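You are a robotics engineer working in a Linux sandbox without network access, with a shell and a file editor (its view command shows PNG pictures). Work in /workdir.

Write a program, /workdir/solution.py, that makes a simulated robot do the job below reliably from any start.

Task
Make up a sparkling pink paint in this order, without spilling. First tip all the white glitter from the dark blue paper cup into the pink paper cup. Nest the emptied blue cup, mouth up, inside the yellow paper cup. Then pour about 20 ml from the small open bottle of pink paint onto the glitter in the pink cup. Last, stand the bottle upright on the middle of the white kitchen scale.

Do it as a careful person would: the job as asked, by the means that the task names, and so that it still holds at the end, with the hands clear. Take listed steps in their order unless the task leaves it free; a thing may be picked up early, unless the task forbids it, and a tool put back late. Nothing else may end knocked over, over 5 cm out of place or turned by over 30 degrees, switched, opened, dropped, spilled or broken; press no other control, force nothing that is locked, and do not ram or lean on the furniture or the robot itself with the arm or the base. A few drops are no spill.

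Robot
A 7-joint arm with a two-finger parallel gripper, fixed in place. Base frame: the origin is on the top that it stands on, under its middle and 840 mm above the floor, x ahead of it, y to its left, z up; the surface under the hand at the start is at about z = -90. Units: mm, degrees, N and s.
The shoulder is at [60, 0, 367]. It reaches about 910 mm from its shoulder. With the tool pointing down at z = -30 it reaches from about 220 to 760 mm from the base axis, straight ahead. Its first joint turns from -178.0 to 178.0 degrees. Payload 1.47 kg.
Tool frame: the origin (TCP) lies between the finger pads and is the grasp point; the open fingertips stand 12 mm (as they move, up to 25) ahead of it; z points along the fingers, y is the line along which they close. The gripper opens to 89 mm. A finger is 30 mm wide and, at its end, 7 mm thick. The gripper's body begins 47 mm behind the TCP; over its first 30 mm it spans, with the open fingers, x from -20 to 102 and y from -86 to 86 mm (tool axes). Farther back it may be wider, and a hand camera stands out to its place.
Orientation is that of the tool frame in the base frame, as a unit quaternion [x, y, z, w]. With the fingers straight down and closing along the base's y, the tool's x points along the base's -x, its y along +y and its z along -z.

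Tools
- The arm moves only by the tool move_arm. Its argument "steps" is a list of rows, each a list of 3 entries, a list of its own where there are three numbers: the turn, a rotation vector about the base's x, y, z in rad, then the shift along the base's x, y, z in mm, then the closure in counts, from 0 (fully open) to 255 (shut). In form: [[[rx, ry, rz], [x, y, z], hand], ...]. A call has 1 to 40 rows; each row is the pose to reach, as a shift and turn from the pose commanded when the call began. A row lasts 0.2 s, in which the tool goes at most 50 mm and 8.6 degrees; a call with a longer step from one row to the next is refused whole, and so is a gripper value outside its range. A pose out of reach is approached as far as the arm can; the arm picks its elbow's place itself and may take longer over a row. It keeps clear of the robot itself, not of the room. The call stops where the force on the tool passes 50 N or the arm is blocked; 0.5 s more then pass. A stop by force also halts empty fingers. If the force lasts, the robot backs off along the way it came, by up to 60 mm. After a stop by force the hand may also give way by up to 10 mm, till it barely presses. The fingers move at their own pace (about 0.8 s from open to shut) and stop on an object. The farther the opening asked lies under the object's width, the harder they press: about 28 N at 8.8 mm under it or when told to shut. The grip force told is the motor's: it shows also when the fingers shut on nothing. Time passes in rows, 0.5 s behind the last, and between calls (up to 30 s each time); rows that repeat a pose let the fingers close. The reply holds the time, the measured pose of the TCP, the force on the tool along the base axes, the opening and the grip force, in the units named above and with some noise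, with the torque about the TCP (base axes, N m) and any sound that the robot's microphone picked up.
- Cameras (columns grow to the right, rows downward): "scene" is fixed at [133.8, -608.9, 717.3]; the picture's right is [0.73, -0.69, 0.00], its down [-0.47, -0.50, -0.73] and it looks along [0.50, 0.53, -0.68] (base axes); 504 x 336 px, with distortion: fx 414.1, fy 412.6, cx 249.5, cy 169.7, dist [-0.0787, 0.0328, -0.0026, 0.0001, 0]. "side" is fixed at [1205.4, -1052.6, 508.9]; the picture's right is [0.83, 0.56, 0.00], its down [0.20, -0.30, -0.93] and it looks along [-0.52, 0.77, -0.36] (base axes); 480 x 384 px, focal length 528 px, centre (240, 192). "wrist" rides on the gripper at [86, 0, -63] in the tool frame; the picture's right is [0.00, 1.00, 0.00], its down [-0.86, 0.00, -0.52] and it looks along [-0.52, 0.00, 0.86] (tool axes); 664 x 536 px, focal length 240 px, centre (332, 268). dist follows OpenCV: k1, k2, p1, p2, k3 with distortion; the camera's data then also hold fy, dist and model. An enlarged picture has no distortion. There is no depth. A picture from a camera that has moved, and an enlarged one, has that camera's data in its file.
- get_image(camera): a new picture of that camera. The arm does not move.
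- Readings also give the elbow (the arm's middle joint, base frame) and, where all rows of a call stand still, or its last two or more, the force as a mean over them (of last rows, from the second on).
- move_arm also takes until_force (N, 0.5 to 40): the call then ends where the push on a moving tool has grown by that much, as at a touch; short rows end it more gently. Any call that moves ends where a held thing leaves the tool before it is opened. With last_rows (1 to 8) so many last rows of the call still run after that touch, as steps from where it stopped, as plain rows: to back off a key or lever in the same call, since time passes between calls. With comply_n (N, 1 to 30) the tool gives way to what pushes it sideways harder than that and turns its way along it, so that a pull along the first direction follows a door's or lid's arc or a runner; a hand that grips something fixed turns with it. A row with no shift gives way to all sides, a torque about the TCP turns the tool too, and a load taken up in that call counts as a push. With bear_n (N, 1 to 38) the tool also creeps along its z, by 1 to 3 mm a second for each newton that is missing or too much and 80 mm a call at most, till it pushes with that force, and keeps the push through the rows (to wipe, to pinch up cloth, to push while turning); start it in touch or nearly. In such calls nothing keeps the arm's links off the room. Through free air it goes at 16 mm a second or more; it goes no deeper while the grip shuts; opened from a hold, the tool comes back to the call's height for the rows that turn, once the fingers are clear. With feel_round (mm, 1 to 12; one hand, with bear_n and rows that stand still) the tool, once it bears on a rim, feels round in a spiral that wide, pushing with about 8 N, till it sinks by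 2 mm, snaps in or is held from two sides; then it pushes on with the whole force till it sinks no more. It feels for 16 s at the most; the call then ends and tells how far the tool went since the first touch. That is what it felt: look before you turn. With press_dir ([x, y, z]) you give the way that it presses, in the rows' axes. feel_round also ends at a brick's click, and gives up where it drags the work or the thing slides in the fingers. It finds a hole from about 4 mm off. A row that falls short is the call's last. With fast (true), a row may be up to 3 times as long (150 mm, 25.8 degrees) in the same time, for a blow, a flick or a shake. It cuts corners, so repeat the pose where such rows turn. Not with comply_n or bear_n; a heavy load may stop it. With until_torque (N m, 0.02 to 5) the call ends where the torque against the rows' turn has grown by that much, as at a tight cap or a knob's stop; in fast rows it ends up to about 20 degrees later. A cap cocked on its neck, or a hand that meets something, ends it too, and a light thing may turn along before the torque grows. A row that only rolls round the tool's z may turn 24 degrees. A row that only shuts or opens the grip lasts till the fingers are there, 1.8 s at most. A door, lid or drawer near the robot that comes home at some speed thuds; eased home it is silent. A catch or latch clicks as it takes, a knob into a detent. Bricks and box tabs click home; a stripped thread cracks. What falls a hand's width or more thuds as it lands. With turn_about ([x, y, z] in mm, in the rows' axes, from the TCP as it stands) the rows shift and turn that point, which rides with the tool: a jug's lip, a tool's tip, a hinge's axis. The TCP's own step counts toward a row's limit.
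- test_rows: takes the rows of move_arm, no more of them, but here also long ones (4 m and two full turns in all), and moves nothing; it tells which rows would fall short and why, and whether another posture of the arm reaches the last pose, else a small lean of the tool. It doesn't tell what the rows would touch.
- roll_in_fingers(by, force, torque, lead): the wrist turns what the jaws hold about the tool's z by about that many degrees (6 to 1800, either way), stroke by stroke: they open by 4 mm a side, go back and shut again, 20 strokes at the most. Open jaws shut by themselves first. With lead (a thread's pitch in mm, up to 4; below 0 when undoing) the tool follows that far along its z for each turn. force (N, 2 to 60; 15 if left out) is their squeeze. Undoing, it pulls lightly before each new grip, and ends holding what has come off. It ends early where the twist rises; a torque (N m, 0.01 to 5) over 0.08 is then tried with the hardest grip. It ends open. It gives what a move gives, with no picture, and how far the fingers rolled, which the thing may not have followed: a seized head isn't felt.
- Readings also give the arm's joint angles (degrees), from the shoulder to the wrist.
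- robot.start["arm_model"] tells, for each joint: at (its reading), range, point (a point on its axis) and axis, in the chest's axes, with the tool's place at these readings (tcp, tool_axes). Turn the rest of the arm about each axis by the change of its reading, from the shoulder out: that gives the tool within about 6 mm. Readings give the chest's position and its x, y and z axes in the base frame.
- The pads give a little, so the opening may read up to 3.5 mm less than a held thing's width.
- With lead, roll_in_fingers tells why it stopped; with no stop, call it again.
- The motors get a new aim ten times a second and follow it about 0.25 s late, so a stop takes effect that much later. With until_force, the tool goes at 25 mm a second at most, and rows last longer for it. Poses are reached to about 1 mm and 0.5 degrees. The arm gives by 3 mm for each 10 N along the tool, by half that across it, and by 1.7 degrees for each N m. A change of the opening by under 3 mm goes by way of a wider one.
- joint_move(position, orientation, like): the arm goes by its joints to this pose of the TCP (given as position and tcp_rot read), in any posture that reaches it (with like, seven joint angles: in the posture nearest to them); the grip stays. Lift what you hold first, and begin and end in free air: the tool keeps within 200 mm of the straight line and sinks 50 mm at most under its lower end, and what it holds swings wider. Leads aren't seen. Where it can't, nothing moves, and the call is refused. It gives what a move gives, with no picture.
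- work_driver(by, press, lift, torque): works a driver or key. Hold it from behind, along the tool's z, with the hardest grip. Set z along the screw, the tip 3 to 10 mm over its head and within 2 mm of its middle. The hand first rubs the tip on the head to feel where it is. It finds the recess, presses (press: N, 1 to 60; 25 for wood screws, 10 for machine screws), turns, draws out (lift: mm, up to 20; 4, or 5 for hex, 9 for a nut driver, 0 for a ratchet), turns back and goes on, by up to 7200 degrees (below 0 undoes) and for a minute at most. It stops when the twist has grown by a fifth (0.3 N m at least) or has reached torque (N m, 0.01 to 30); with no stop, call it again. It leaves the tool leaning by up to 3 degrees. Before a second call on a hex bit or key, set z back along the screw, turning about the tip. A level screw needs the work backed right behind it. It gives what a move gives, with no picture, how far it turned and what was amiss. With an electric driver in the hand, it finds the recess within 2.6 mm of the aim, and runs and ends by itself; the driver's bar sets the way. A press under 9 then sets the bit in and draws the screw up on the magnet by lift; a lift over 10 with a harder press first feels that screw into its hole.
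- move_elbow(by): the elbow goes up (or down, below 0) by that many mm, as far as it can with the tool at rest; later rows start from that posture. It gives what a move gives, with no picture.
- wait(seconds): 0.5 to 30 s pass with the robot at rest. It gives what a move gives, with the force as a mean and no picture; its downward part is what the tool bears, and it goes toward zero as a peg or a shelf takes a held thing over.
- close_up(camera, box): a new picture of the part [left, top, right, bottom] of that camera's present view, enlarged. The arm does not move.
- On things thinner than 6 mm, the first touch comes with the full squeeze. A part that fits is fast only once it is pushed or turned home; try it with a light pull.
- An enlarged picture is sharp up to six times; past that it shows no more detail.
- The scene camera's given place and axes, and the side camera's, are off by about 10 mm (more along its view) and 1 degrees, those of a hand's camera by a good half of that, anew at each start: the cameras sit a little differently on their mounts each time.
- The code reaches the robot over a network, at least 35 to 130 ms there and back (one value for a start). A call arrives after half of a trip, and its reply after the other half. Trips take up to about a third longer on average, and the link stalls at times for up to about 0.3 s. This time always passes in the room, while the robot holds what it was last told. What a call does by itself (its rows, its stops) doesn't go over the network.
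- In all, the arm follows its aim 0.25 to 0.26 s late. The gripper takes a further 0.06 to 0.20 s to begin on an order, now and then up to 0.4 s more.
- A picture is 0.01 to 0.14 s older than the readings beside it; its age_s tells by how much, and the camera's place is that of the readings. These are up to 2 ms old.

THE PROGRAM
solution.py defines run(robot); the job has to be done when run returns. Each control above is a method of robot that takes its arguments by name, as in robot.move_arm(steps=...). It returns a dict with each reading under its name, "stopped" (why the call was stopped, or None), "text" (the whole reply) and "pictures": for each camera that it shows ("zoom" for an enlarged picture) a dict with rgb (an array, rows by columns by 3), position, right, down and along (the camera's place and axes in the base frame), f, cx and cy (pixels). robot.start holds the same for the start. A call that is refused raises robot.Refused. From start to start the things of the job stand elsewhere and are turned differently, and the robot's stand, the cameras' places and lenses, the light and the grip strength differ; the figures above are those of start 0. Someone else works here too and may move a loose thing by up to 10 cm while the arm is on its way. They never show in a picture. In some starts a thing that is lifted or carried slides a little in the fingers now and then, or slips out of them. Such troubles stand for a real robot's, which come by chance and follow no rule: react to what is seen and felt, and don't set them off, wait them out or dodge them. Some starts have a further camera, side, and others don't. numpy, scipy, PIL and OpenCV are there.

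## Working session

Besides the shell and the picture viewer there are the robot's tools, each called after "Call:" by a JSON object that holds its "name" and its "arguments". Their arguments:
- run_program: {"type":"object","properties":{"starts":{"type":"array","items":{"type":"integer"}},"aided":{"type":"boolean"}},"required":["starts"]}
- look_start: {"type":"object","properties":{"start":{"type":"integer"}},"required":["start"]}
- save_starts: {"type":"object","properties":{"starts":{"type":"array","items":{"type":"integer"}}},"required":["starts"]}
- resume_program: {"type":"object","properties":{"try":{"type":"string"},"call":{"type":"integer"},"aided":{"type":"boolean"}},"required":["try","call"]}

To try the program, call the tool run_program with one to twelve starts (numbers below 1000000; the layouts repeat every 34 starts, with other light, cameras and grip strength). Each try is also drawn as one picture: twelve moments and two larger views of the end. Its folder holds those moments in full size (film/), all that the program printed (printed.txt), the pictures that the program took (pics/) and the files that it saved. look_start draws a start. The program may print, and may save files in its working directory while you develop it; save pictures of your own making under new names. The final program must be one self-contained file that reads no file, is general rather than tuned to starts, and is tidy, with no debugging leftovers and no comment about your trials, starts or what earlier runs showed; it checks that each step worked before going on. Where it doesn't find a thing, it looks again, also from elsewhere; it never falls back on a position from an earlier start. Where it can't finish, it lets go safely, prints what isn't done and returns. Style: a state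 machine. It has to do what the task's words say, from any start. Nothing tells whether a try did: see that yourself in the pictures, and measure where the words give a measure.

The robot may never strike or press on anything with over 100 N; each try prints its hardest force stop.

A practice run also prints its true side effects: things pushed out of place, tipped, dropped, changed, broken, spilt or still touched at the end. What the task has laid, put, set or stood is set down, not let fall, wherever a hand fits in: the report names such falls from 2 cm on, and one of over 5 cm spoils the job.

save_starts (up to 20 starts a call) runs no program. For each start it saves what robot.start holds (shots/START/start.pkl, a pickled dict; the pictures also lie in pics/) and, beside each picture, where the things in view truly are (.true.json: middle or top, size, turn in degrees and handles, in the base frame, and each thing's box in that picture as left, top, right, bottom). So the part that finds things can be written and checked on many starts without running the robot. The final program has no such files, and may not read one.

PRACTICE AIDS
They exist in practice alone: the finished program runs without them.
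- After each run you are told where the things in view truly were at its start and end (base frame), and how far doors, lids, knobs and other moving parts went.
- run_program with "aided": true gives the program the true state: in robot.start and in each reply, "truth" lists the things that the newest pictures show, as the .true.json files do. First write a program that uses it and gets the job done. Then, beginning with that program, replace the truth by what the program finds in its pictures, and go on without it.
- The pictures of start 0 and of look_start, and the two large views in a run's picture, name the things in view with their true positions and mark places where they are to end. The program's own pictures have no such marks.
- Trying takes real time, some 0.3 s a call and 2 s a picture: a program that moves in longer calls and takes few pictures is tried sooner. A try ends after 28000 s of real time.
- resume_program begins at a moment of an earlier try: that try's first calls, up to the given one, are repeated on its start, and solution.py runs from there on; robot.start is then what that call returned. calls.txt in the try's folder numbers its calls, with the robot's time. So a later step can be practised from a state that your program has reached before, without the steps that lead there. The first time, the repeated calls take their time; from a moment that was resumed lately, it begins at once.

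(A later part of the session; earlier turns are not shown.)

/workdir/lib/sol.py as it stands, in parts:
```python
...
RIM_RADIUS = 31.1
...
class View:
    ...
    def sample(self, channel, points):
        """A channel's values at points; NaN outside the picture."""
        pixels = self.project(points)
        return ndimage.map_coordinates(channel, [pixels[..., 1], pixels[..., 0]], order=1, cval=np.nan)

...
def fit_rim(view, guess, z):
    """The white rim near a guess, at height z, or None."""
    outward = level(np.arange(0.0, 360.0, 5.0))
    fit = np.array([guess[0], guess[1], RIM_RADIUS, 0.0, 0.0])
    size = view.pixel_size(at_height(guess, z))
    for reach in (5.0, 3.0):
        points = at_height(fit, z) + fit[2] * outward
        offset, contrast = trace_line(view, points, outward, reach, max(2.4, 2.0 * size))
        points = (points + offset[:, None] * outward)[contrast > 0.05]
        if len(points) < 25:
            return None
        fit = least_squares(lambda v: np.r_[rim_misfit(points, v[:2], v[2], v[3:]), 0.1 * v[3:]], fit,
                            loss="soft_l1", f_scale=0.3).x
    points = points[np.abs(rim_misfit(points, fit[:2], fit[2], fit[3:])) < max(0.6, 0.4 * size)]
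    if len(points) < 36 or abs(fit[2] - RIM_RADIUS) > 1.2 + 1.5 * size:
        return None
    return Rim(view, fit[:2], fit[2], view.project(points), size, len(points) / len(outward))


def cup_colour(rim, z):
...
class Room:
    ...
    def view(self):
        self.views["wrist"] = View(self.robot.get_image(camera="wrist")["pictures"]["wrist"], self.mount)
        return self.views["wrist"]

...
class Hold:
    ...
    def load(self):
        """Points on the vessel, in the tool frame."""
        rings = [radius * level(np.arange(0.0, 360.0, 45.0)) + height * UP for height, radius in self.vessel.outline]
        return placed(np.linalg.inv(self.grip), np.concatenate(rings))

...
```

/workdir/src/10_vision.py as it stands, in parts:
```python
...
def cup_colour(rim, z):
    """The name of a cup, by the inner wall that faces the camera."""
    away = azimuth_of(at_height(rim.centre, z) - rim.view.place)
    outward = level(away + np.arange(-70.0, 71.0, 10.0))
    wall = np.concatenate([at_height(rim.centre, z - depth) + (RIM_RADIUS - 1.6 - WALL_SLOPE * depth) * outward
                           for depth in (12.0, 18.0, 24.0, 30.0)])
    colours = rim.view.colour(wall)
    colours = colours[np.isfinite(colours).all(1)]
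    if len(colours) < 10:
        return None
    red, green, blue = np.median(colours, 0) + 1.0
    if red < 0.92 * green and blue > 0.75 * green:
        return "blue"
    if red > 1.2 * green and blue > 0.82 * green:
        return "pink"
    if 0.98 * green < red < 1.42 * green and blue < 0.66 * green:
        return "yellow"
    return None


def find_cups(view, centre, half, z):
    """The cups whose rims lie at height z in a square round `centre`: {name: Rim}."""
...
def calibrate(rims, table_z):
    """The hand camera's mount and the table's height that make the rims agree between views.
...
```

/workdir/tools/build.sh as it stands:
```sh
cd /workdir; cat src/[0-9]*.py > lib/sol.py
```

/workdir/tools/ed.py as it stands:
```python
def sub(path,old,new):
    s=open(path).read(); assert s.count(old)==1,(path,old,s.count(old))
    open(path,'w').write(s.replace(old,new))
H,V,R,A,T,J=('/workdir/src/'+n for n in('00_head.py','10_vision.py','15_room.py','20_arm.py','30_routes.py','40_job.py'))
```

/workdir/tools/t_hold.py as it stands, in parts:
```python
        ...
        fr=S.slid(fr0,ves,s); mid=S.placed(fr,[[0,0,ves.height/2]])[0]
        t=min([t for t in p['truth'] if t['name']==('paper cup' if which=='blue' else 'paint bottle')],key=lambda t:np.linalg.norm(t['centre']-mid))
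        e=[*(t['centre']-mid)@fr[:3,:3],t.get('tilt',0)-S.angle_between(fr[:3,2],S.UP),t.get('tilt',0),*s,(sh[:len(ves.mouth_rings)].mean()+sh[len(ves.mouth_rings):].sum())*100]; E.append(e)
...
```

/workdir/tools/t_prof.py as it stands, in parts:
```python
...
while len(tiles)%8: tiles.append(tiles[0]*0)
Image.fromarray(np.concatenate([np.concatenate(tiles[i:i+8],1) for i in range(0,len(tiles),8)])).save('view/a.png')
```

```bash
cd /workdir; cat > tools/t_cal4.py <<'E'
import sys,glob,os; sys.path.insert(0,'/workdir/lib')
import numpy as np, sol as S, spy
from multiprocessing import Pool
np.set_printoptions(precision=1,suppress=True,linewidth=220)
def one(run):
    A=spy.load(run)
    P=[p for p in A if p['ctx'].startswith('survey')]; views=[spy.view(run,p) for p in P]
    mid=np.mean(list(P[-1]['things'].values()),0)
    rims=[i for v in views for i in S.find_cups(v,mid,S.SEARCH_RANGE,-90+S.RIM_HEIGHT).items()]
    m,tz=S.calibrate(rims,-90.)
    old=A[len(P)]['mount']
    return f"{run} new {m[:3]} {np.degrees(m[3:])} tz {tz:.1f} | d {m[:3]-old[:3]} {np.degrees(m[3:]-old[3:])}"
runs=[os.path.basename(os.path.dirname(f)) for f in sorted(glob.glob('runs/03*/meta.pkl')+glob.glob('runs/029*/meta.pkl'))]
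with Pool(4) as p:
    for l in p.map(one,runs): print(l)
E
nproc; time python3 tools/t_cal4.py
```

```text
2
029_start20 new [-5.5  4.1 -1.9] [0.7 0.6 0.1] tz -90.6 | d [0. 0. 0.] [0. 0. 0.]
029_start21 new [-4.4 -0.9  4.8] [ 0.  -0.2  0.7] tz -89.5 | d [0. 0. 0.] [0. 0. 0.]
029_start23 new [-1.3  0.8  4.6] [ 0.2 -0.  -0.2] tz -89.2 | d [0. 0. 0.] [0. 0. 0.]
029_start37 new [-1.4 -2.6 -6.1] [ 0.4 -0.7 -0.5] tz -89.1 | d [0. 0. 0.] [0. 0. 0.]
029_start42 new [-7.9 -3.3 -2.2] [ 0.4  0.2 -0.3] tz -89.5 | d [0. 0. 0.] [0. 0. 0.]
029_start45 new [ 1.3  4.  -0.2] [0.2 0.  0.2] tz -89.1 | d [0. 0. 0.] [0. 0. 0.]
029_start49 new [ 3.1 -1.5 -0.8] [ 0.4 -0.2  0.1] tz -89.7 | d [0. 0. 0.] [0. 0. 0.]
029_start53 new [-4.3 -2.3 -7.4] [ 0.3 -0.2 -0.1] tz -89.8 | d [0. 0. 0.] [0. 0. 0.]
030_start34 new [ 0.2  2.9 10.8] [-0.5 -0.3  0.2] tz -89.4 | d [0. 0. 0.] [0. 0. 0.]
030_start35 new [-0.6  0.9  3.8] [-0.1  0.3  0.4] tz -89.4 | d [0. 0. 0.] [0. 0. 0.]
030_start36 new [ 2.8  2.6 -3.3] [ 0.3 -0.1  0.4] tz -89.8 | d [0. 0. 0.] [0. 0. 0.]
030_start38 new [2.7 6.7 1.9] [-0.1  0.8 -0.1] tz -90.0 | d [0. 0. 0.] [0. 0. 0.]
030_start39 new [ 5.  -0.   7.5] [ 0.8 -0.5  0.4] tz -89.7 | d [0. 0. 0.] [0. 0. 0.]
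030_start40 new [0.4 1.5 3.9] [ 0.1 -0.1  0.4] tz -88.8 | d [0. 0. 0.] [0. 0. 0.]
030_start41 new [ 4.5 -4.1  8.9] [-0.1 -0.2  0. ] tz -91.0 | d [0.2 0.1 0.1] [-0. -0.  0.]
030_start42 new [-7.9 -3.4 -2. ] [ 0.3  0.2 -0.2] tz -89.7 | d [0. 0. 0.] [0. 0. 0.]
030_start43 new [3.8 5.4 5.9] [-0.4  0.5  0.2] tz -90.0 | d [0. 0. 0.] [0. 0. 0.]
030_start44 new [-0.5 -3.9 -5. ] [-0.1  0.3 -0.2] tz -89.4 | d [0. 0. 0.] [0. 0. 0.]
031_start46 new [ -0.8  -5.1 -16.2] [ 0.3  0.3 -0.2] tz -89.6 | d [0. 0. 0.] [0. 0. 0.]
031_start47 new [4.2 2.6 4. ] [ 0.1  0.1 -0.5] tz -89.6 | d [ 4.2 -0.5 -0.7] [-0.1 -0.1 -0.3]
031_start48 new [5.2 2.6 4.7] [-0.3 -0.1 -0.1] tz -89.2 | d [0. 0. 0.] [0. 0. 0.]
031_start50 new [-4.6 -3.  -5.1] [-0.3  0.5 -0.1] tz -89.3 | d [0. 0. 0.] [0. 0. 0.]
031_start51 new [-3.8 -3.9 -6.4] [-0.2  0.6  0.2] tz -89.4 | d [0. 0. 0.] [0. 0. 0.]
031_start52 new [-12.7   3.6   8.7] [-0.  -0.2  0.1] tz -90.1 | d [0. 0. 0.] [0. 0. 0.]
031_start54 new [-1.8 -6.  -5.4] [-0.3 -0.   0.2] tz -89.1 | d [-0.1 -0.1 -0.1] [-0. -0.  0.]
031_start55 new [-2.1 -3.8  6.6] [0.2 0.1 0.3] tz -89.8 | d [0. 0. 0.] [0. 0. 0.]
031_start56 new [ 5.5  1.7 -9.1] [ 0.1  0.1 -0. ] tz -89.7 | d [-0.   0.1  0.1] [ 0. -0.  0.]
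031_start57 new [-4.9  2.   6.4] [ 0.8  0.1 -0.2] tz -89.4 | d [0. 0. 0.] [0. 0. 0.]
real	0m51.645s
user	1m34.181s
sys	0m5.452s
```

```bash
cd /workdir; cat > tools/t_col.py <<'E'
import sys,glob,os,inspect,pickle; sys.path.insert(0,'/workdir/lib')
import numpy as np, sol as S, spy
from multiprocessing import Pool
LOG=[]
src=inspect.getsource(S.cup_colour).replace("    if red < 0.92","    LOG.append((rim.centre.copy(),red,green,blue,rim.share))\n    if red < 0.92")
S.LOG=LOG; exec(src,S.__dict__)
def one(run):
    out=[]
    for p in spy.load(run):
        if p['camera']!='wrist' or p['cam']!='wrist' or not p['truth'] or not p['things']: continue
        v=spy.view(run,p); LOG.clear()
        T=[t for t in p['truth'] if t['name']=='paper cup']
        mid=np.mean(list(p['things'].values()),0)
        S.find_cups(v,mid,260.,p['tz']+S.RIM_HEIGHT)
        for c,r,g,b,sh in LOG:
            d={n:np.linalg.norm(f[:2]-c) for n,f in p['things'].items()}
            n=min(d,key=d.get)
            out.append((run,p['n'],n if d[n]<12 else '?',r,g,b,sh))
    return out
runs=[os.path.basename(os.path.dirname(f)) for f in sorted(glob.glob('runs/03*/meta.pkl')+glob.glob('runs/029*/meta.pkl'))]
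with Pool(4) as p: R=sum(p.map(one,runs),[])
pickle.dump(R,open('view/col.pkl','wb'))
E
time python3 tools/t_col.py; python3 - <<'E'
import pickle,numpy as np
R=pickle.load(open('/workdir/view/col.pkl','rb'))
def cls(red,green,blue):
    if red < 0.92 * green and blue > 0.75 * green: return "blue"
    if red > 1.2 * green and blue > 0.82 * green: return "pink"
    if 0.98 * green < red < 1.42 * green and blue < 0.66 * green: return "yellow"
for n in('blue','pink','yellow','bottle','scale','?'):
    A=np.array([(r[3]/r[4],r[5]/r[4]) for r in R if r[2]==n])
    if len(A): print(n,len(A),'r/g',np.percentile(A[:,0],[0,1,5,50,95,99,100]).round(2),'b/g',np.percentile(A[:,1],[0,1,5,50,95,99,100]).round(2))
for r in R:
    if cls(*r[3:6])!=r[2] and not (r[2]=='?' and cls(*r[3:6])): print(r[:3],cls(*r[3:6]),np.round([r[3]/r[4],r[5]/r[4],r[4],r[6]],2))
E
```

```text
blue 233 r/g [0.68 0.68 0.7  0.79 0.94 0.98 1.18] b/g [0.62 0.65 0.92 1.07 1.17 1.18 1.21]
pink 645 r/g [1.22 1.27 1.29 1.39 1.55 1.62 1.79] b/g [0.78 0.93 0.95 1.03 1.1  1.11 1.14]
yellow 231 r/g [0.76 0.78 0.85 1.14 1.19 1.22 1.23] b/g [0.47 0.49 0.51 0.54 1.   1.09 1.13]
? 192 r/g [0.68 0.69 0.72 1.15 2.15 2.75 5.02] b/g [0.51 0.52 0.53 1.06 1.3  1.45 1.65]
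('029_start20', 69, 'yellow') blue [ 0.87  0.99 39.99  0.51]
('029_start20', 113, 'blue') None [ 0.97  0.64 63.87  0.57]
('029_start21', 131, 'blue') None [ 0.98  0.71 61.76  0.53]
('029_start37', 69, 'yellow') None [ 0.93  0.94 33.22  0.56]
('029_start37', 75, 'yellow') blue [ 0.84  1.02 57.58  0.53]
('029_start37', 78, 'yellow') blue [ 0.91  1.03 61.1   0.54]
('029_start37', 99, 'blue') None [ 0.94  0.93 73.77  0.56]
('029_start37', 112, 'blue') None [ 1.02  0.95 81.1   0.64]
('029_start37', 119, 'blue') None [ 0.98  0.99 76.54  0.57]
('029_start37', 121, 'blue') None [ 0.95  1.   72.46  0.62]
('029_start37', 128, 'blue') None [ 0.96  0.95 65.    0.57]
('029_start42', 4, '?') None [ 1.03  0.91 37.91  0.54]
('029_start42', 69, 'yellow') blue [ 0.79  1.02 28.57  0.51]
('029_start45', 69, 'yellow') blue [ 0.79  1.09 47.17  0.53]
('029_start49', 68, 'yellow') blue [ 0.86  1.   65.15  0.5 ]
('029_start53', 69, 'yellow') blue [ 0.82  1.06 55.28  0.53]
('029_start53', 75, 'yellow') blue [ 0.78  1.11 57.78  0.61]
('030_start35', 14, 'blue') None [ 0.95  1.09 25.51  0.51]
('030_start35', 101, 'blue') None [ 0.95  0.62 54.71  0.58]
('030_start38', 69, 'yellow') blue [ 0.83  0.96 28.43  0.51]
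('030_start38', 116, 'blue') None [ 0.93  0.91 48.93  0.6 ]
('030_start39', 68, 'yellow') blue [ 0.78  1.09 69.4   0.56]
('030_start42', 4, '?') None [ 1.03  0.86 37.88  0.6 ]
('030_start44', 112, 'blue') yellow [ 1.18  0.65 63.61  0.5 ]
('031_start46', 69, 'yellow') blue [ 0.84  1.08 45.99  0.51]
('031_start46', 75, 'yellow') blue [ 0.76  1.13 57.67  0.57]
('031_start47', 100, 'blue') None [ 0.94  0.88 39.29  0.56]
('031_start47', 115, 'blue') None [ 0.94  0.92 42.96  0.56]
('031_start48', 70, 'yellow') blue [ 0.8   1.03 38.82  0.53]
('031_start48', 76, 'yellow') blue [ 0.78  1.08 50.13  0.54]
('031_start48', 114, 'blue') None [ 0.96  0.72 62.99  0.54]
('031_start50', 69, 'yellow') blue [ 0.77  1.   18.71  0.54]
('031_start50', 113, 'blue') None [ 0.97  0.62 67.78  0.64]
('031_start55', 113, 'blue') None [ 0.94  0.79 59.65  0.56]
('031_start56', 44, 'pink') None [ 1.79  0.78 30.99  0.74]
('031_start56', 56, 'pink') None [ 1.78  0.81 33.5   0.81]
real	0m56.404s
user	1m42.196s
sys	0m3.509s
```

```bash
cd /workdir; python3 - <<'E'
import pickle,numpy as np
R=pickle.load(open('/workdir/view/col.pkl','rb'))
for r in R:
    if r[2]=='?' and r[3]/r[4]>1.25: print(r[:3],np.round([r[3]/r[4],r[5]/r[4],r[4],r[6]],2))
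E
```

```text
('029_start20', 4, '?') [ 1.42  1.   90.38  0.9 ]
('029_start21', 106, '?') [ 2.17  1.26 35.86  0.62]
('029_start23', 104, '?') [ 2.08  1.36 34.84  0.83]
('029_start37', 4, '?') [  1.48   0.94 107.46   0.76]
('029_start37', 6, '?') [ 1.49  0.96 98.52  0.78]
('029_start37', 8, '?') [  1.5    0.95 100.01   0.79]
('029_start37', 14, '?') [ 1.59  0.99 67.7   1.  ]
('029_start37', 17, '?') [ 1.51  0.96 92.73  0.93]
('029_start37', 17, '?') [ 1.25  0.56 91.13  0.53]
('029_start37', 96, '?') [ 2.17  1.26 40.43  0.72]
('029_start42', 6, '?') [ 1.37  1.05 94.34  0.79]
('029_start42', 8, '?') [  1.35   1.05 105.62   0.86]
('029_start42', 11, '?') [ 1.37  1.05 95.04  0.6 ]
('029_start42', 14, '?') [  1.38   1.06 103.23   0.99]
('029_start42', 17, '?') [  1.38   1.05 101.9    1.  ]
('029_start45', 132, '?') [ 1.98  1.37 34.2   0.76]
('029_start45', 148, '?') [ 2.13  1.24 27.72  0.65]
('029_start49', 92, '?') [ 2.17  1.31 34.24  0.67]
('029_start49', 95, '?') [ 2.56  1.3  19.93  0.68]
('029_start49', 108, '?') [ 1.98  1.22 40.92  0.51]
('029_start49', 116, '?') [ 2.04  1.21 36.93  0.61]
('029_start53', 4, '?') [  1.26   1.07 113.84   0.76]
('029_start53', 6, '?') [  1.28   1.09 105.13   0.85]
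('029_start53', 8, '?') [  1.28   1.08 103.7    0.78]
('029_start53', 14, '?') [ 1.32  1.04 62.33  1.  ]
('029_start53', 17, '?') [  1.3    1.11 113.57   0.82]
('030_start34', 4, '?') [ 1.34  1.02 94.05  0.82]
('030_start34', 6, '?') [ 1.33  1.02 95.87  0.76]
('030_start34', 8, '?') [ 1.34  1.02 95.89  0.79]
('030_start34', 14, '?') [ 1.36  1.03 94.24  1.  ]
('030_start36', 4, '?') [ 1.42  0.98 97.    0.6 ]
('030_start36', 94, '?') [ 2.05  1.26 46.35  0.75]
('030_start38', 4, '?') [  1.36   1.02 116.92   0.78]
('030_start38', 6, '?') [  1.37   1.03 114.37   0.99]
('030_start38', 8, '?') [  1.37   1.03 112.1    0.89]
('030_start38', 11, '?') [ 1.44  1.   92.27  1.  ]
('030_start38', 14, '?') [ 1.39  0.99 90.43  1.  ]
('030_start38', 17, '?') [  1.43   1.   100.52   0.86]
('030_start38', 96, '?') [4.7  1.65 7.04 0.78]
('030_start39', 11, '?') [ 1.43  1.01 96.52  0.94]
('030_start39', 95, '?') [5.02 1.6  7.82 0.5 ]
('030_start39', 108, '?') [ 1.87  1.11 61.33  0.85]
('030_start39', 115, '?') [ 2.    1.22 57.74  0.75]
('030_start41', 116, '?') [ 2.12  1.43 30.04  0.68]
('030_start42', 6, '?') [ 1.37  1.05 95.63  0.79]
('030_start42', 8, '?') [  1.34   1.05 107.95   0.88]
('030_start42', 11, '?') [ 1.37  1.05 94.96  0.6 ]
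('030_start42', 14, '?') [  1.39   1.06 102.72   0.99]
('030_start42', 17, '?') [  1.37   1.05 101.71   1.  ]
('030_start43', 4, '?') [ 1.36  1.07 89.    0.82]
('030_start43', 6, '?') [ 1.36  1.08 82.08  0.86]
('030_start43', 8, '?') [ 1.36  1.07 89.71  0.79]
('030_start43', 11, '?') [ 1.37  1.05 59.76  1.  ]
('030_start43', 14, '?') [ 1.33  1.06 78.18  1.  ]
('030_start43', 17, '?') [ 1.39  1.07 61.64  0.82]
('030_start43', 116, '?') [ 2.19  1.32 23.76  0.56]
('031_start46', 4, '?') [  1.29   1.09 123.58   0.85]
('031_start46', 6, '?') [  1.31   1.1  114.68   0.79]
('031_start46', 8, '?') [  1.28   1.09 118.35   0.82]
('031_start47', 92, '?') [ 2.35  1.32 26.75  0.82]
('031_start48', 8, '?') [ 1.35  1.02 93.54  0.78]
('031_start48', 11, '?') [ 1.36  1.01 85.27  1.  ]
('031_start48', 94, '?') [ 1.8   1.25 40.82  0.81]
('031_start48', 117, '?') [ 1.96  1.33 40.67  0.71]
('031_start51', 4, '?') [ 1.4   1.03 87.87  0.76]
('031_start52', 4, '?') [  1.42   1.01 106.95   0.79]
('031_start52', 6, '?') [  1.41   1.04 108.44   0.83]
('031_start52', 8, '?') [ 1.42  1.02 97.97  0.79]
('031_start52', 11, '?') [ 1.45  1.03 89.44  1.  ]
('031_start52', 14, '?') [ 1.67  0.97 49.96  0.99]
('031_start52', 17, '?') [ 1.41  1.03 95.37  0.82]
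('031_start52', 116, '?') [ 2.51  1.22 22.57  0.51]
('031_start54', 4, '?') [ 1.44  1.03 76.99  0.79]
('031_start54', 96, '?') [ 2.01  1.14 23.85  0.61]
('031_start55', 93, '?') [ 2.11  1.31 39.68  0.74]
('031_start56', 11, '?') [ 1.41  0.95 84.98  1.  ]
('031_start56', 17, '?') [ 1.43  0.96 85.31  1.  ]
('031_start56', 118, '?') [ 2.54  1.3  19.89  0.64]
```

```bash
cd /workdir; cat > tools/t_col2.py <<'E'
import sys,glob,os,inspect,pickle; sys.path.insert(0,'/workdir/lib')
import numpy as np, sol as S, spy, cv2
from PIL import Image
np.set_printoptions(precision=1,suppress=True,linewidth=220)
LOG=[]
src=inspect.getsource(S.cup_colour).replace("    if red < 0.92","    LOG.append((rim,red,green,blue))\n    if red < 0.92")
S.LOG=LOG; exec(src,S.__dict__)
R=pickle.load(open('/workdir/view/col.pkl','rb'))
ims=[]
for r in R:
    if r[2]=='?' and r[3]/r[4]>1.75:
        run=r[0]; p=[p for p in spy.load(run) if p['n']==r[1]][0]
        v=spy.view(run,p); LOG.clear(); mid=np.mean(list(p['things'].values()),0)
        S.find_cups(v,mid,260.,p['tz']+S.RIM_HEIGHT)
        im=v.rgb.astype(np.uint8).copy()
        for rim,a,b,c in LOG:
            for x in rim.pixels: cv2.circle(im,(int(x[0]),int(x[1])),1,(0,255,0) if a/b>1.75 else (0,0,255),-1)
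            if a/b>1.75: print(run,p['n'],p['ctx'],'off pink',np.linalg.norm(rim.centre-p['things']['pink'][:2]).round(),'r',round(rim.radius,1),'share',round(rim.share,2),[round(x[0].share,2) for x in LOG if 1.2<x[1]/x[2]<1.75],'held',p['grip'] and p['grip'][0])
        ims.append(cv2.resize(im,(442,357)))
ims=ims[:12]
Image.fromarray(np.vstack([np.hstack(ims[i:i+4]) for i in range(0,12,4)])).save('view/a.png')
E
python3 tools/t_col2.py
```

```text
029_start21 106 take_bottle/take/check_hold off pink 162.0 r 31.5 share 0.62 [] held bottle
029_start23 104 recover/check_hold off pink 77.0 r 31.8 share 0.83 [] held bottle
029_start37 96 take_bottle/take/check_hold off pink 122.0 r 28.8 share 0.72 [0.94] held bottle
029_start45 132 take_bottle/take/check_hold off pink 326.0 r 30.8 share 0.76 [] held bottle
029_start45 148 check_paint/locate/look/check_hold off pink 155.0 r 31.9 share 0.65 [0.92] held bottle
029_start49 92 take_bottle/take/check_hold off pink 261.0 r 30.5 share 0.67 [] held bottle
029_start49 95 pour_paint/begin_pour/locate/look/check_hold off pink 164.0 r 30.8 share 0.68 [0.93] held bottle
029_start49 108 check_paint/locate/look/check_hold off pink 163.0 r 30.7 share 0.51 [1.0] held bottle
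029_start49 116 check_paint/locate/look/check_hold off pink 163.0 r 31.2 share 0.61 [1.0] held bottle
030_start36 94 take_bottle/take/check_hold off pink 306.0 r 29.5 share 0.75 [] held bottle
030_start38 96 pour_paint/begin_pour/locate/look/check_hold off pink 134.0 r 32.2 share 0.78 [0.96] held bottle
030_start39 95 pour_paint/begin_pour/locate/look/check_hold off pink 119.0 r 30.9 share 0.5 [0.92] held bottle
030_start39 108 check_paint/locate/look/check_hold off pink 123.0 r 32.6 share 0.85 [1.0] held bottle
030_start39 115 stand_bottle/hover/check_hold off pink 173.0 r 29.5 share 0.75 [1.0] held bottle
030_start41 116 stand_bottle/hover/check_hold off pink 286.0 r 30.6 share 0.68 [] held bottle
030_start43 116 stand_bottle/hover/check_hold off pink 194.0 r 28.9 share 0.56 [1.0, 1.0] held bottle
031_start47 92 take_bottle/take/check_hold off pink 205.0 r 32.7 share 0.82 [] held bottle
031_start48 94 take_bottle/take/check_hold off pink 187.0 r 32.0 share 0.81 [0.71] held bottle
031_start48 117 stand_bottle/hover/check_hold off pink 234.0 r 29.1 share 0.71 [0.92] held bottle
031_start52 116 stand_bottle/hover/check_hold off pink 280.0 r 31.3 share 0.51 [] held bottle
031_start54 96 pour_paint/begin_pour/locate/look/check_hold off pink 137.0 r 29.5 share 0.61 [0.93] held bottle
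031_start55 93 take_bottle/take/check_hold off pink 150.0 r 31.6 share 0.74 [] held bottle
031_start56 118 pour_paint/begin_pour/locate/look/check_hold off pink 136.0 r 29.1 share 0.64 [0.93] held bottle
```

View /workdir/view/a.png

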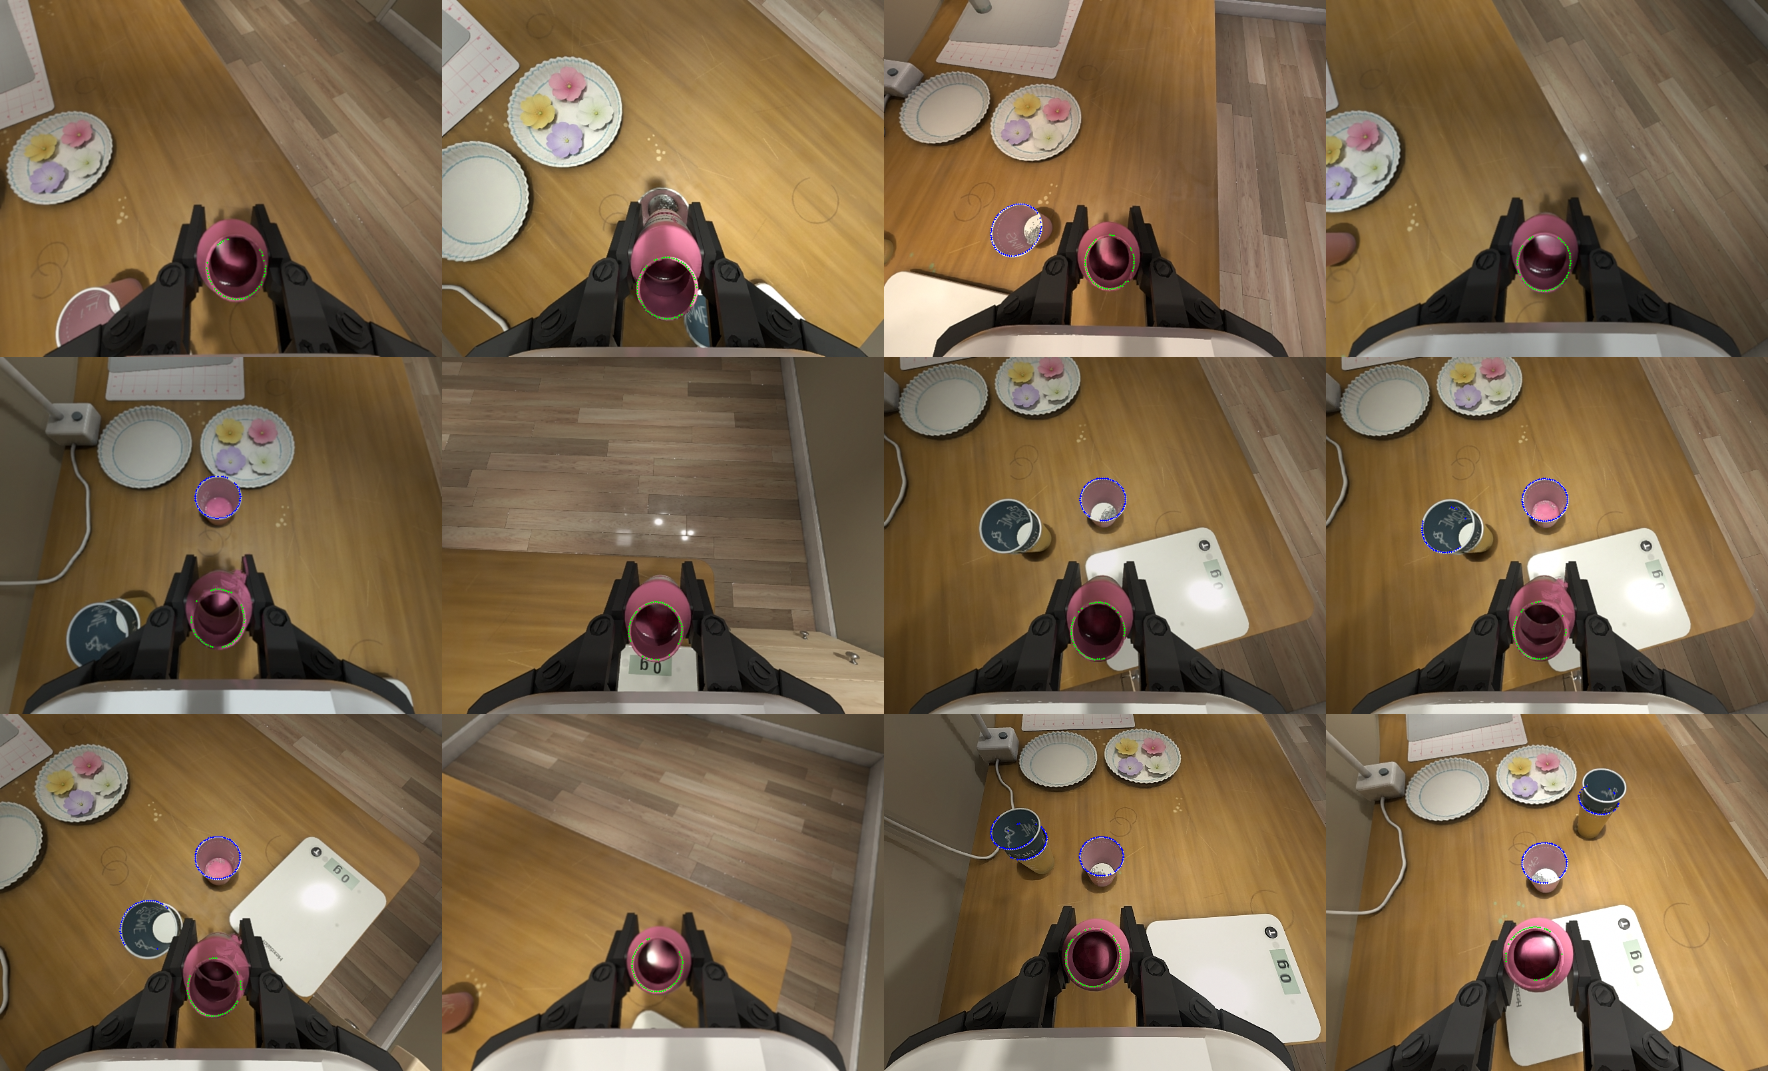

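```bash
cd /workdir; sed -e 's/LOG.append((rim.centre.copy(),red,green,blue,rim.share))/LOG.append((rim.centre.copy(),red,green,blue,(rim.share,float(np.median(rim.view.pinkness[tuple(np.round(rim.pixels[:,::-1]).astype(int).T)])),rim.pixel_size)))/' -e 's/col.pkl/col2.pkl/' tools/t_col.py > tools/t_col3.py; python3 tools/t_col3.py; python3 - <<'E'
import pickle,numpy as np
R=pickle.load(open('/workdir/view/col2.pkl','rb'))
for n,sel in(('blue',lambda r:r[2]=='blue'),('pink',lambda r:r[2]=='pink'),('yellow',lambda r:r[2]=='yellow'),('mouth',lambda r:r[2]=='?' and r[3]/r[4]>1.75)):
    A=np.array([r[6][1] for r in R if sel(r)])
    print(n,len(A),np.percentile(A,[0,1,5,50,95,99,100]).round(3))
E
```

```text
blue 233 [-0.033 -0.029 -0.025 -0.014 -0.002  0.     0.   ]
pink 645 [-0.031 -0.027 -0.022 -0.007  0.002  0.005  0.006]
yellow 231 [-0.036 -0.03  -0.027 -0.018 -0.006 -0.004  0.   ]
mouth 23 [0.197 0.198 0.202 0.231 0.245 0.248 0.249]
```

```bash
cd /workdir; python3 - <<'E'
import sys; sys.path.insert(0,'tools')
from ed import *
sub(V,'''    if len(points) < 36 or abs(fit[2] - RIM_RADIUS) > 1.2 + 1.5 * size:
        return None
''','''    if len(points) < 36 or abs(fit[2] - RIM_RADIUS) > 1.2 + 1.5 * size:
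        return None
    if np.median(view.sample(view.pinkness, points)) > 0.1:        # the mouth of the held bottle
        return None
''')
sub(V,'''    if red > 1.2 * green and blue > 0.82 * green:
        return "pink"''','''    if red > 1.2 * green and (blue > 0.82 * green or red + blue > 2.4 * green):
        return "pink"''')
E
sh tools/build.sh; python3 tools/t_col3.py;  python3 - <<'E'
import pickle,numpy as np
R=pickle.load(open('/workdir/view/col2.pkl','rb'))
for n,sel in(('blue',lambda r:r[2]=='blue'),('pink',lambda r:r[2]=='pink'),('yellow',lambda r:r[2]=='yellow'),('mouth',lambda r:r[2]=='?' and r[3]/r[4]>1.75)):
    print(n,len([r for r in R if sel(r)]))
print([ (r[:3]) for r in R if r[2]!='pink' and r[3]>1.2*r[4] and r[5]<0.82*r[4] and r[3]+r[5]>2.4*r[4]])
E
cat src/00_head.py | tail -3 | cat -A | tail -3; grep -n -B4 '^# -----' lib/sol.py | cat -A | grep -v '# ---' | awk -F- '{print}' | head -60
```

```text
blue 233
pink 645
yellow 231
mouth 0
[]
    return [point for a, b in zip([start, *route], route) for point in between(a, b, step, turn)]$
$
$
85-NAMES = {"blue": "the blue cup", "pink": "the pink cup", "yellow": "the yellow cup",$
86-         "bottle": "the bottle", "scale": "the scale"}$
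87-$
88-$
--$
182-    """The poses from `start` through a list of waypoints."""$
183-    return [point for a, b in zip([start, *route], route) for point in between(a, b, step, turn)]$
184-$
185-$
--$
288-    offset, strength = best_along(values[:, 2:-6] - values[:, 6:-2], offsets[4:-4])$
289-    return offset, 2 * strength$
290-$
291-$
--$
399-        worst = max(shared, key=lambda k: errors[k])$
400-        rims = rims[:worst] + rims[worst + 1:]$
401-$
402-$
--$
535-        return None$
536-    return Table(heading, near[1], left[1], -right[1])$
537-$
538-$
--$
644-        return None$
645-    return max(PAINT_PER_MM * (heights[falls.argmax() + 4] - PAINT_ZERO), 0.0)$
646-$
647-$
--$
739-            view.set_mount(self.mount)$
740-$
741-$
742-$
--$
869-                joints = joints + np.clip((effect @ push)[..., 0], -0.3, 0.3)$
870-        return map(np.array, zip(*steps))$
871-$
872-$
--$
933-        return np.where(possible, cost + [option[0] for option in options], np.inf)$
934-$
935-$
936-$
--$
1092-    return [(dislike, [hold.upright(foot + HOVER * UP, heading), hold.upright(foot, heading)], heading)$
1093-            for dislike, heading in headings(foot)]$
1094-$
1095-$
--$
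1281-            self.stand(foot, self.hover(foot, "scale"))$
1282-            self.rise()$
1283-$
1284-$
```

```bash
cd /workdir; python3 - <<'E'
import re,glob
for f in sorted(glob.glob('src/*.py')):
    s=open(f).read().strip('\n')+'\n'
    open(f,'w').write(s if '00_' in f else '\n\n'+s)
E
sh tools/build.sh; python3 - <<'E'
import ast,re,collections
s=open('/workdir/lib/sol.py').read(); t=ast.parse(s)
print('triple blank',len(re.findall(r'\n\n\n\n',s)),'maxlen',max(map(len,s.splitlines())),'lines',s.count('\n'))
cnt=collections.Counter(re.findall(r'[A-Za-z_][A-Za-z_0-9]*',s))
defs=set()
for n in ast.walk(t):
    if isinstance(n,(ast.FunctionDef,ast.ClassDef)): defs.add(n.name)
    if isinstance(n,ast.Name) and isinstance(n.ctx,ast.Store): defs.add(n.id)
    if isinstance(n,ast.Attribute) and isinstance(n.ctx,ast.Store): defs.add(n.attr)
    if isinstance(n,ast.alias): defs.add(n.asname or n.name)
print([d for d in defs if cnt[d]<2])
for f in ast.walk(t):
    if isinstance(f,ast.FunctionDef):
        st={n.id for n in ast.walk(f) if isinstance(n,ast.Name) and isinstance(n.ctx,ast.Store)}|{a.arg for a in f.args.args}
        ld={n.id for n in ast.walk(f) if isinstance(n,ast.Name) and isinstance(n.ctx,ast.Load)}
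        u=st-ld-{'_','self'}
        if u: print(f.name,u)
E
grep -n -i "start\b\|truth\|trial\|run [0-9]\|debug" lib/sol.py
```

```text
triple blank 0 maxlen 119 lines 1507
['check_paint', 'recover', 'take_cup', 'check_nest', 'survey', 'stand_bottle', 'give_up', 'check_glitter', 'take_bottle', 'pour_paint', 'tip_glitter', 'check_bottle', 'nest_cup']
168:def between(start, end, step, turn):
169:    """Poses after `start` up to `end`, at most `step` and `turn` apart, on an arc round the shoulder."""
170:    a, b = start[..., :3, 3] - SHOULDER, end[..., :3, 3] - SHOULDER
173:    twist = rotation_vector(end[..., :3, :3] @ np.swapaxes(start[..., :3, :3], -1, -2))
178:                 rotation(twist * t) @ start[..., :3, :3]) for t in np.arange(1, count + 1) / count]
181:def along_route(start, route, step, turn):
182:    """The poses from `start` through a list of waypoints."""
183:    return [point for a, b in zip([start, *route], route) for point in between(a, b, step, turn)]
392:        start = np.concatenate([np.zeros(7)] + [[*rims[keys.index(name)][1].centre, 0, 0] for name in names])
393:        fit = least_squares(lambda v: np.concatenate([*misfits(v), v[:7] / prior]), start, loss="soft_l1",
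668:        self.views = {"scene": View(robot.start["pictures"]["scene"])}
757:        self.note(robot.start)
834:    def __init__(self, start):
835:        model = start["arm_model"]
836:        chest = pose(start["chest position"], np.transpose(start["chest axes"]))
894:        self.arm, self.room, self.kinematics = arm, room, Kinematics(arm.robot.start)
```

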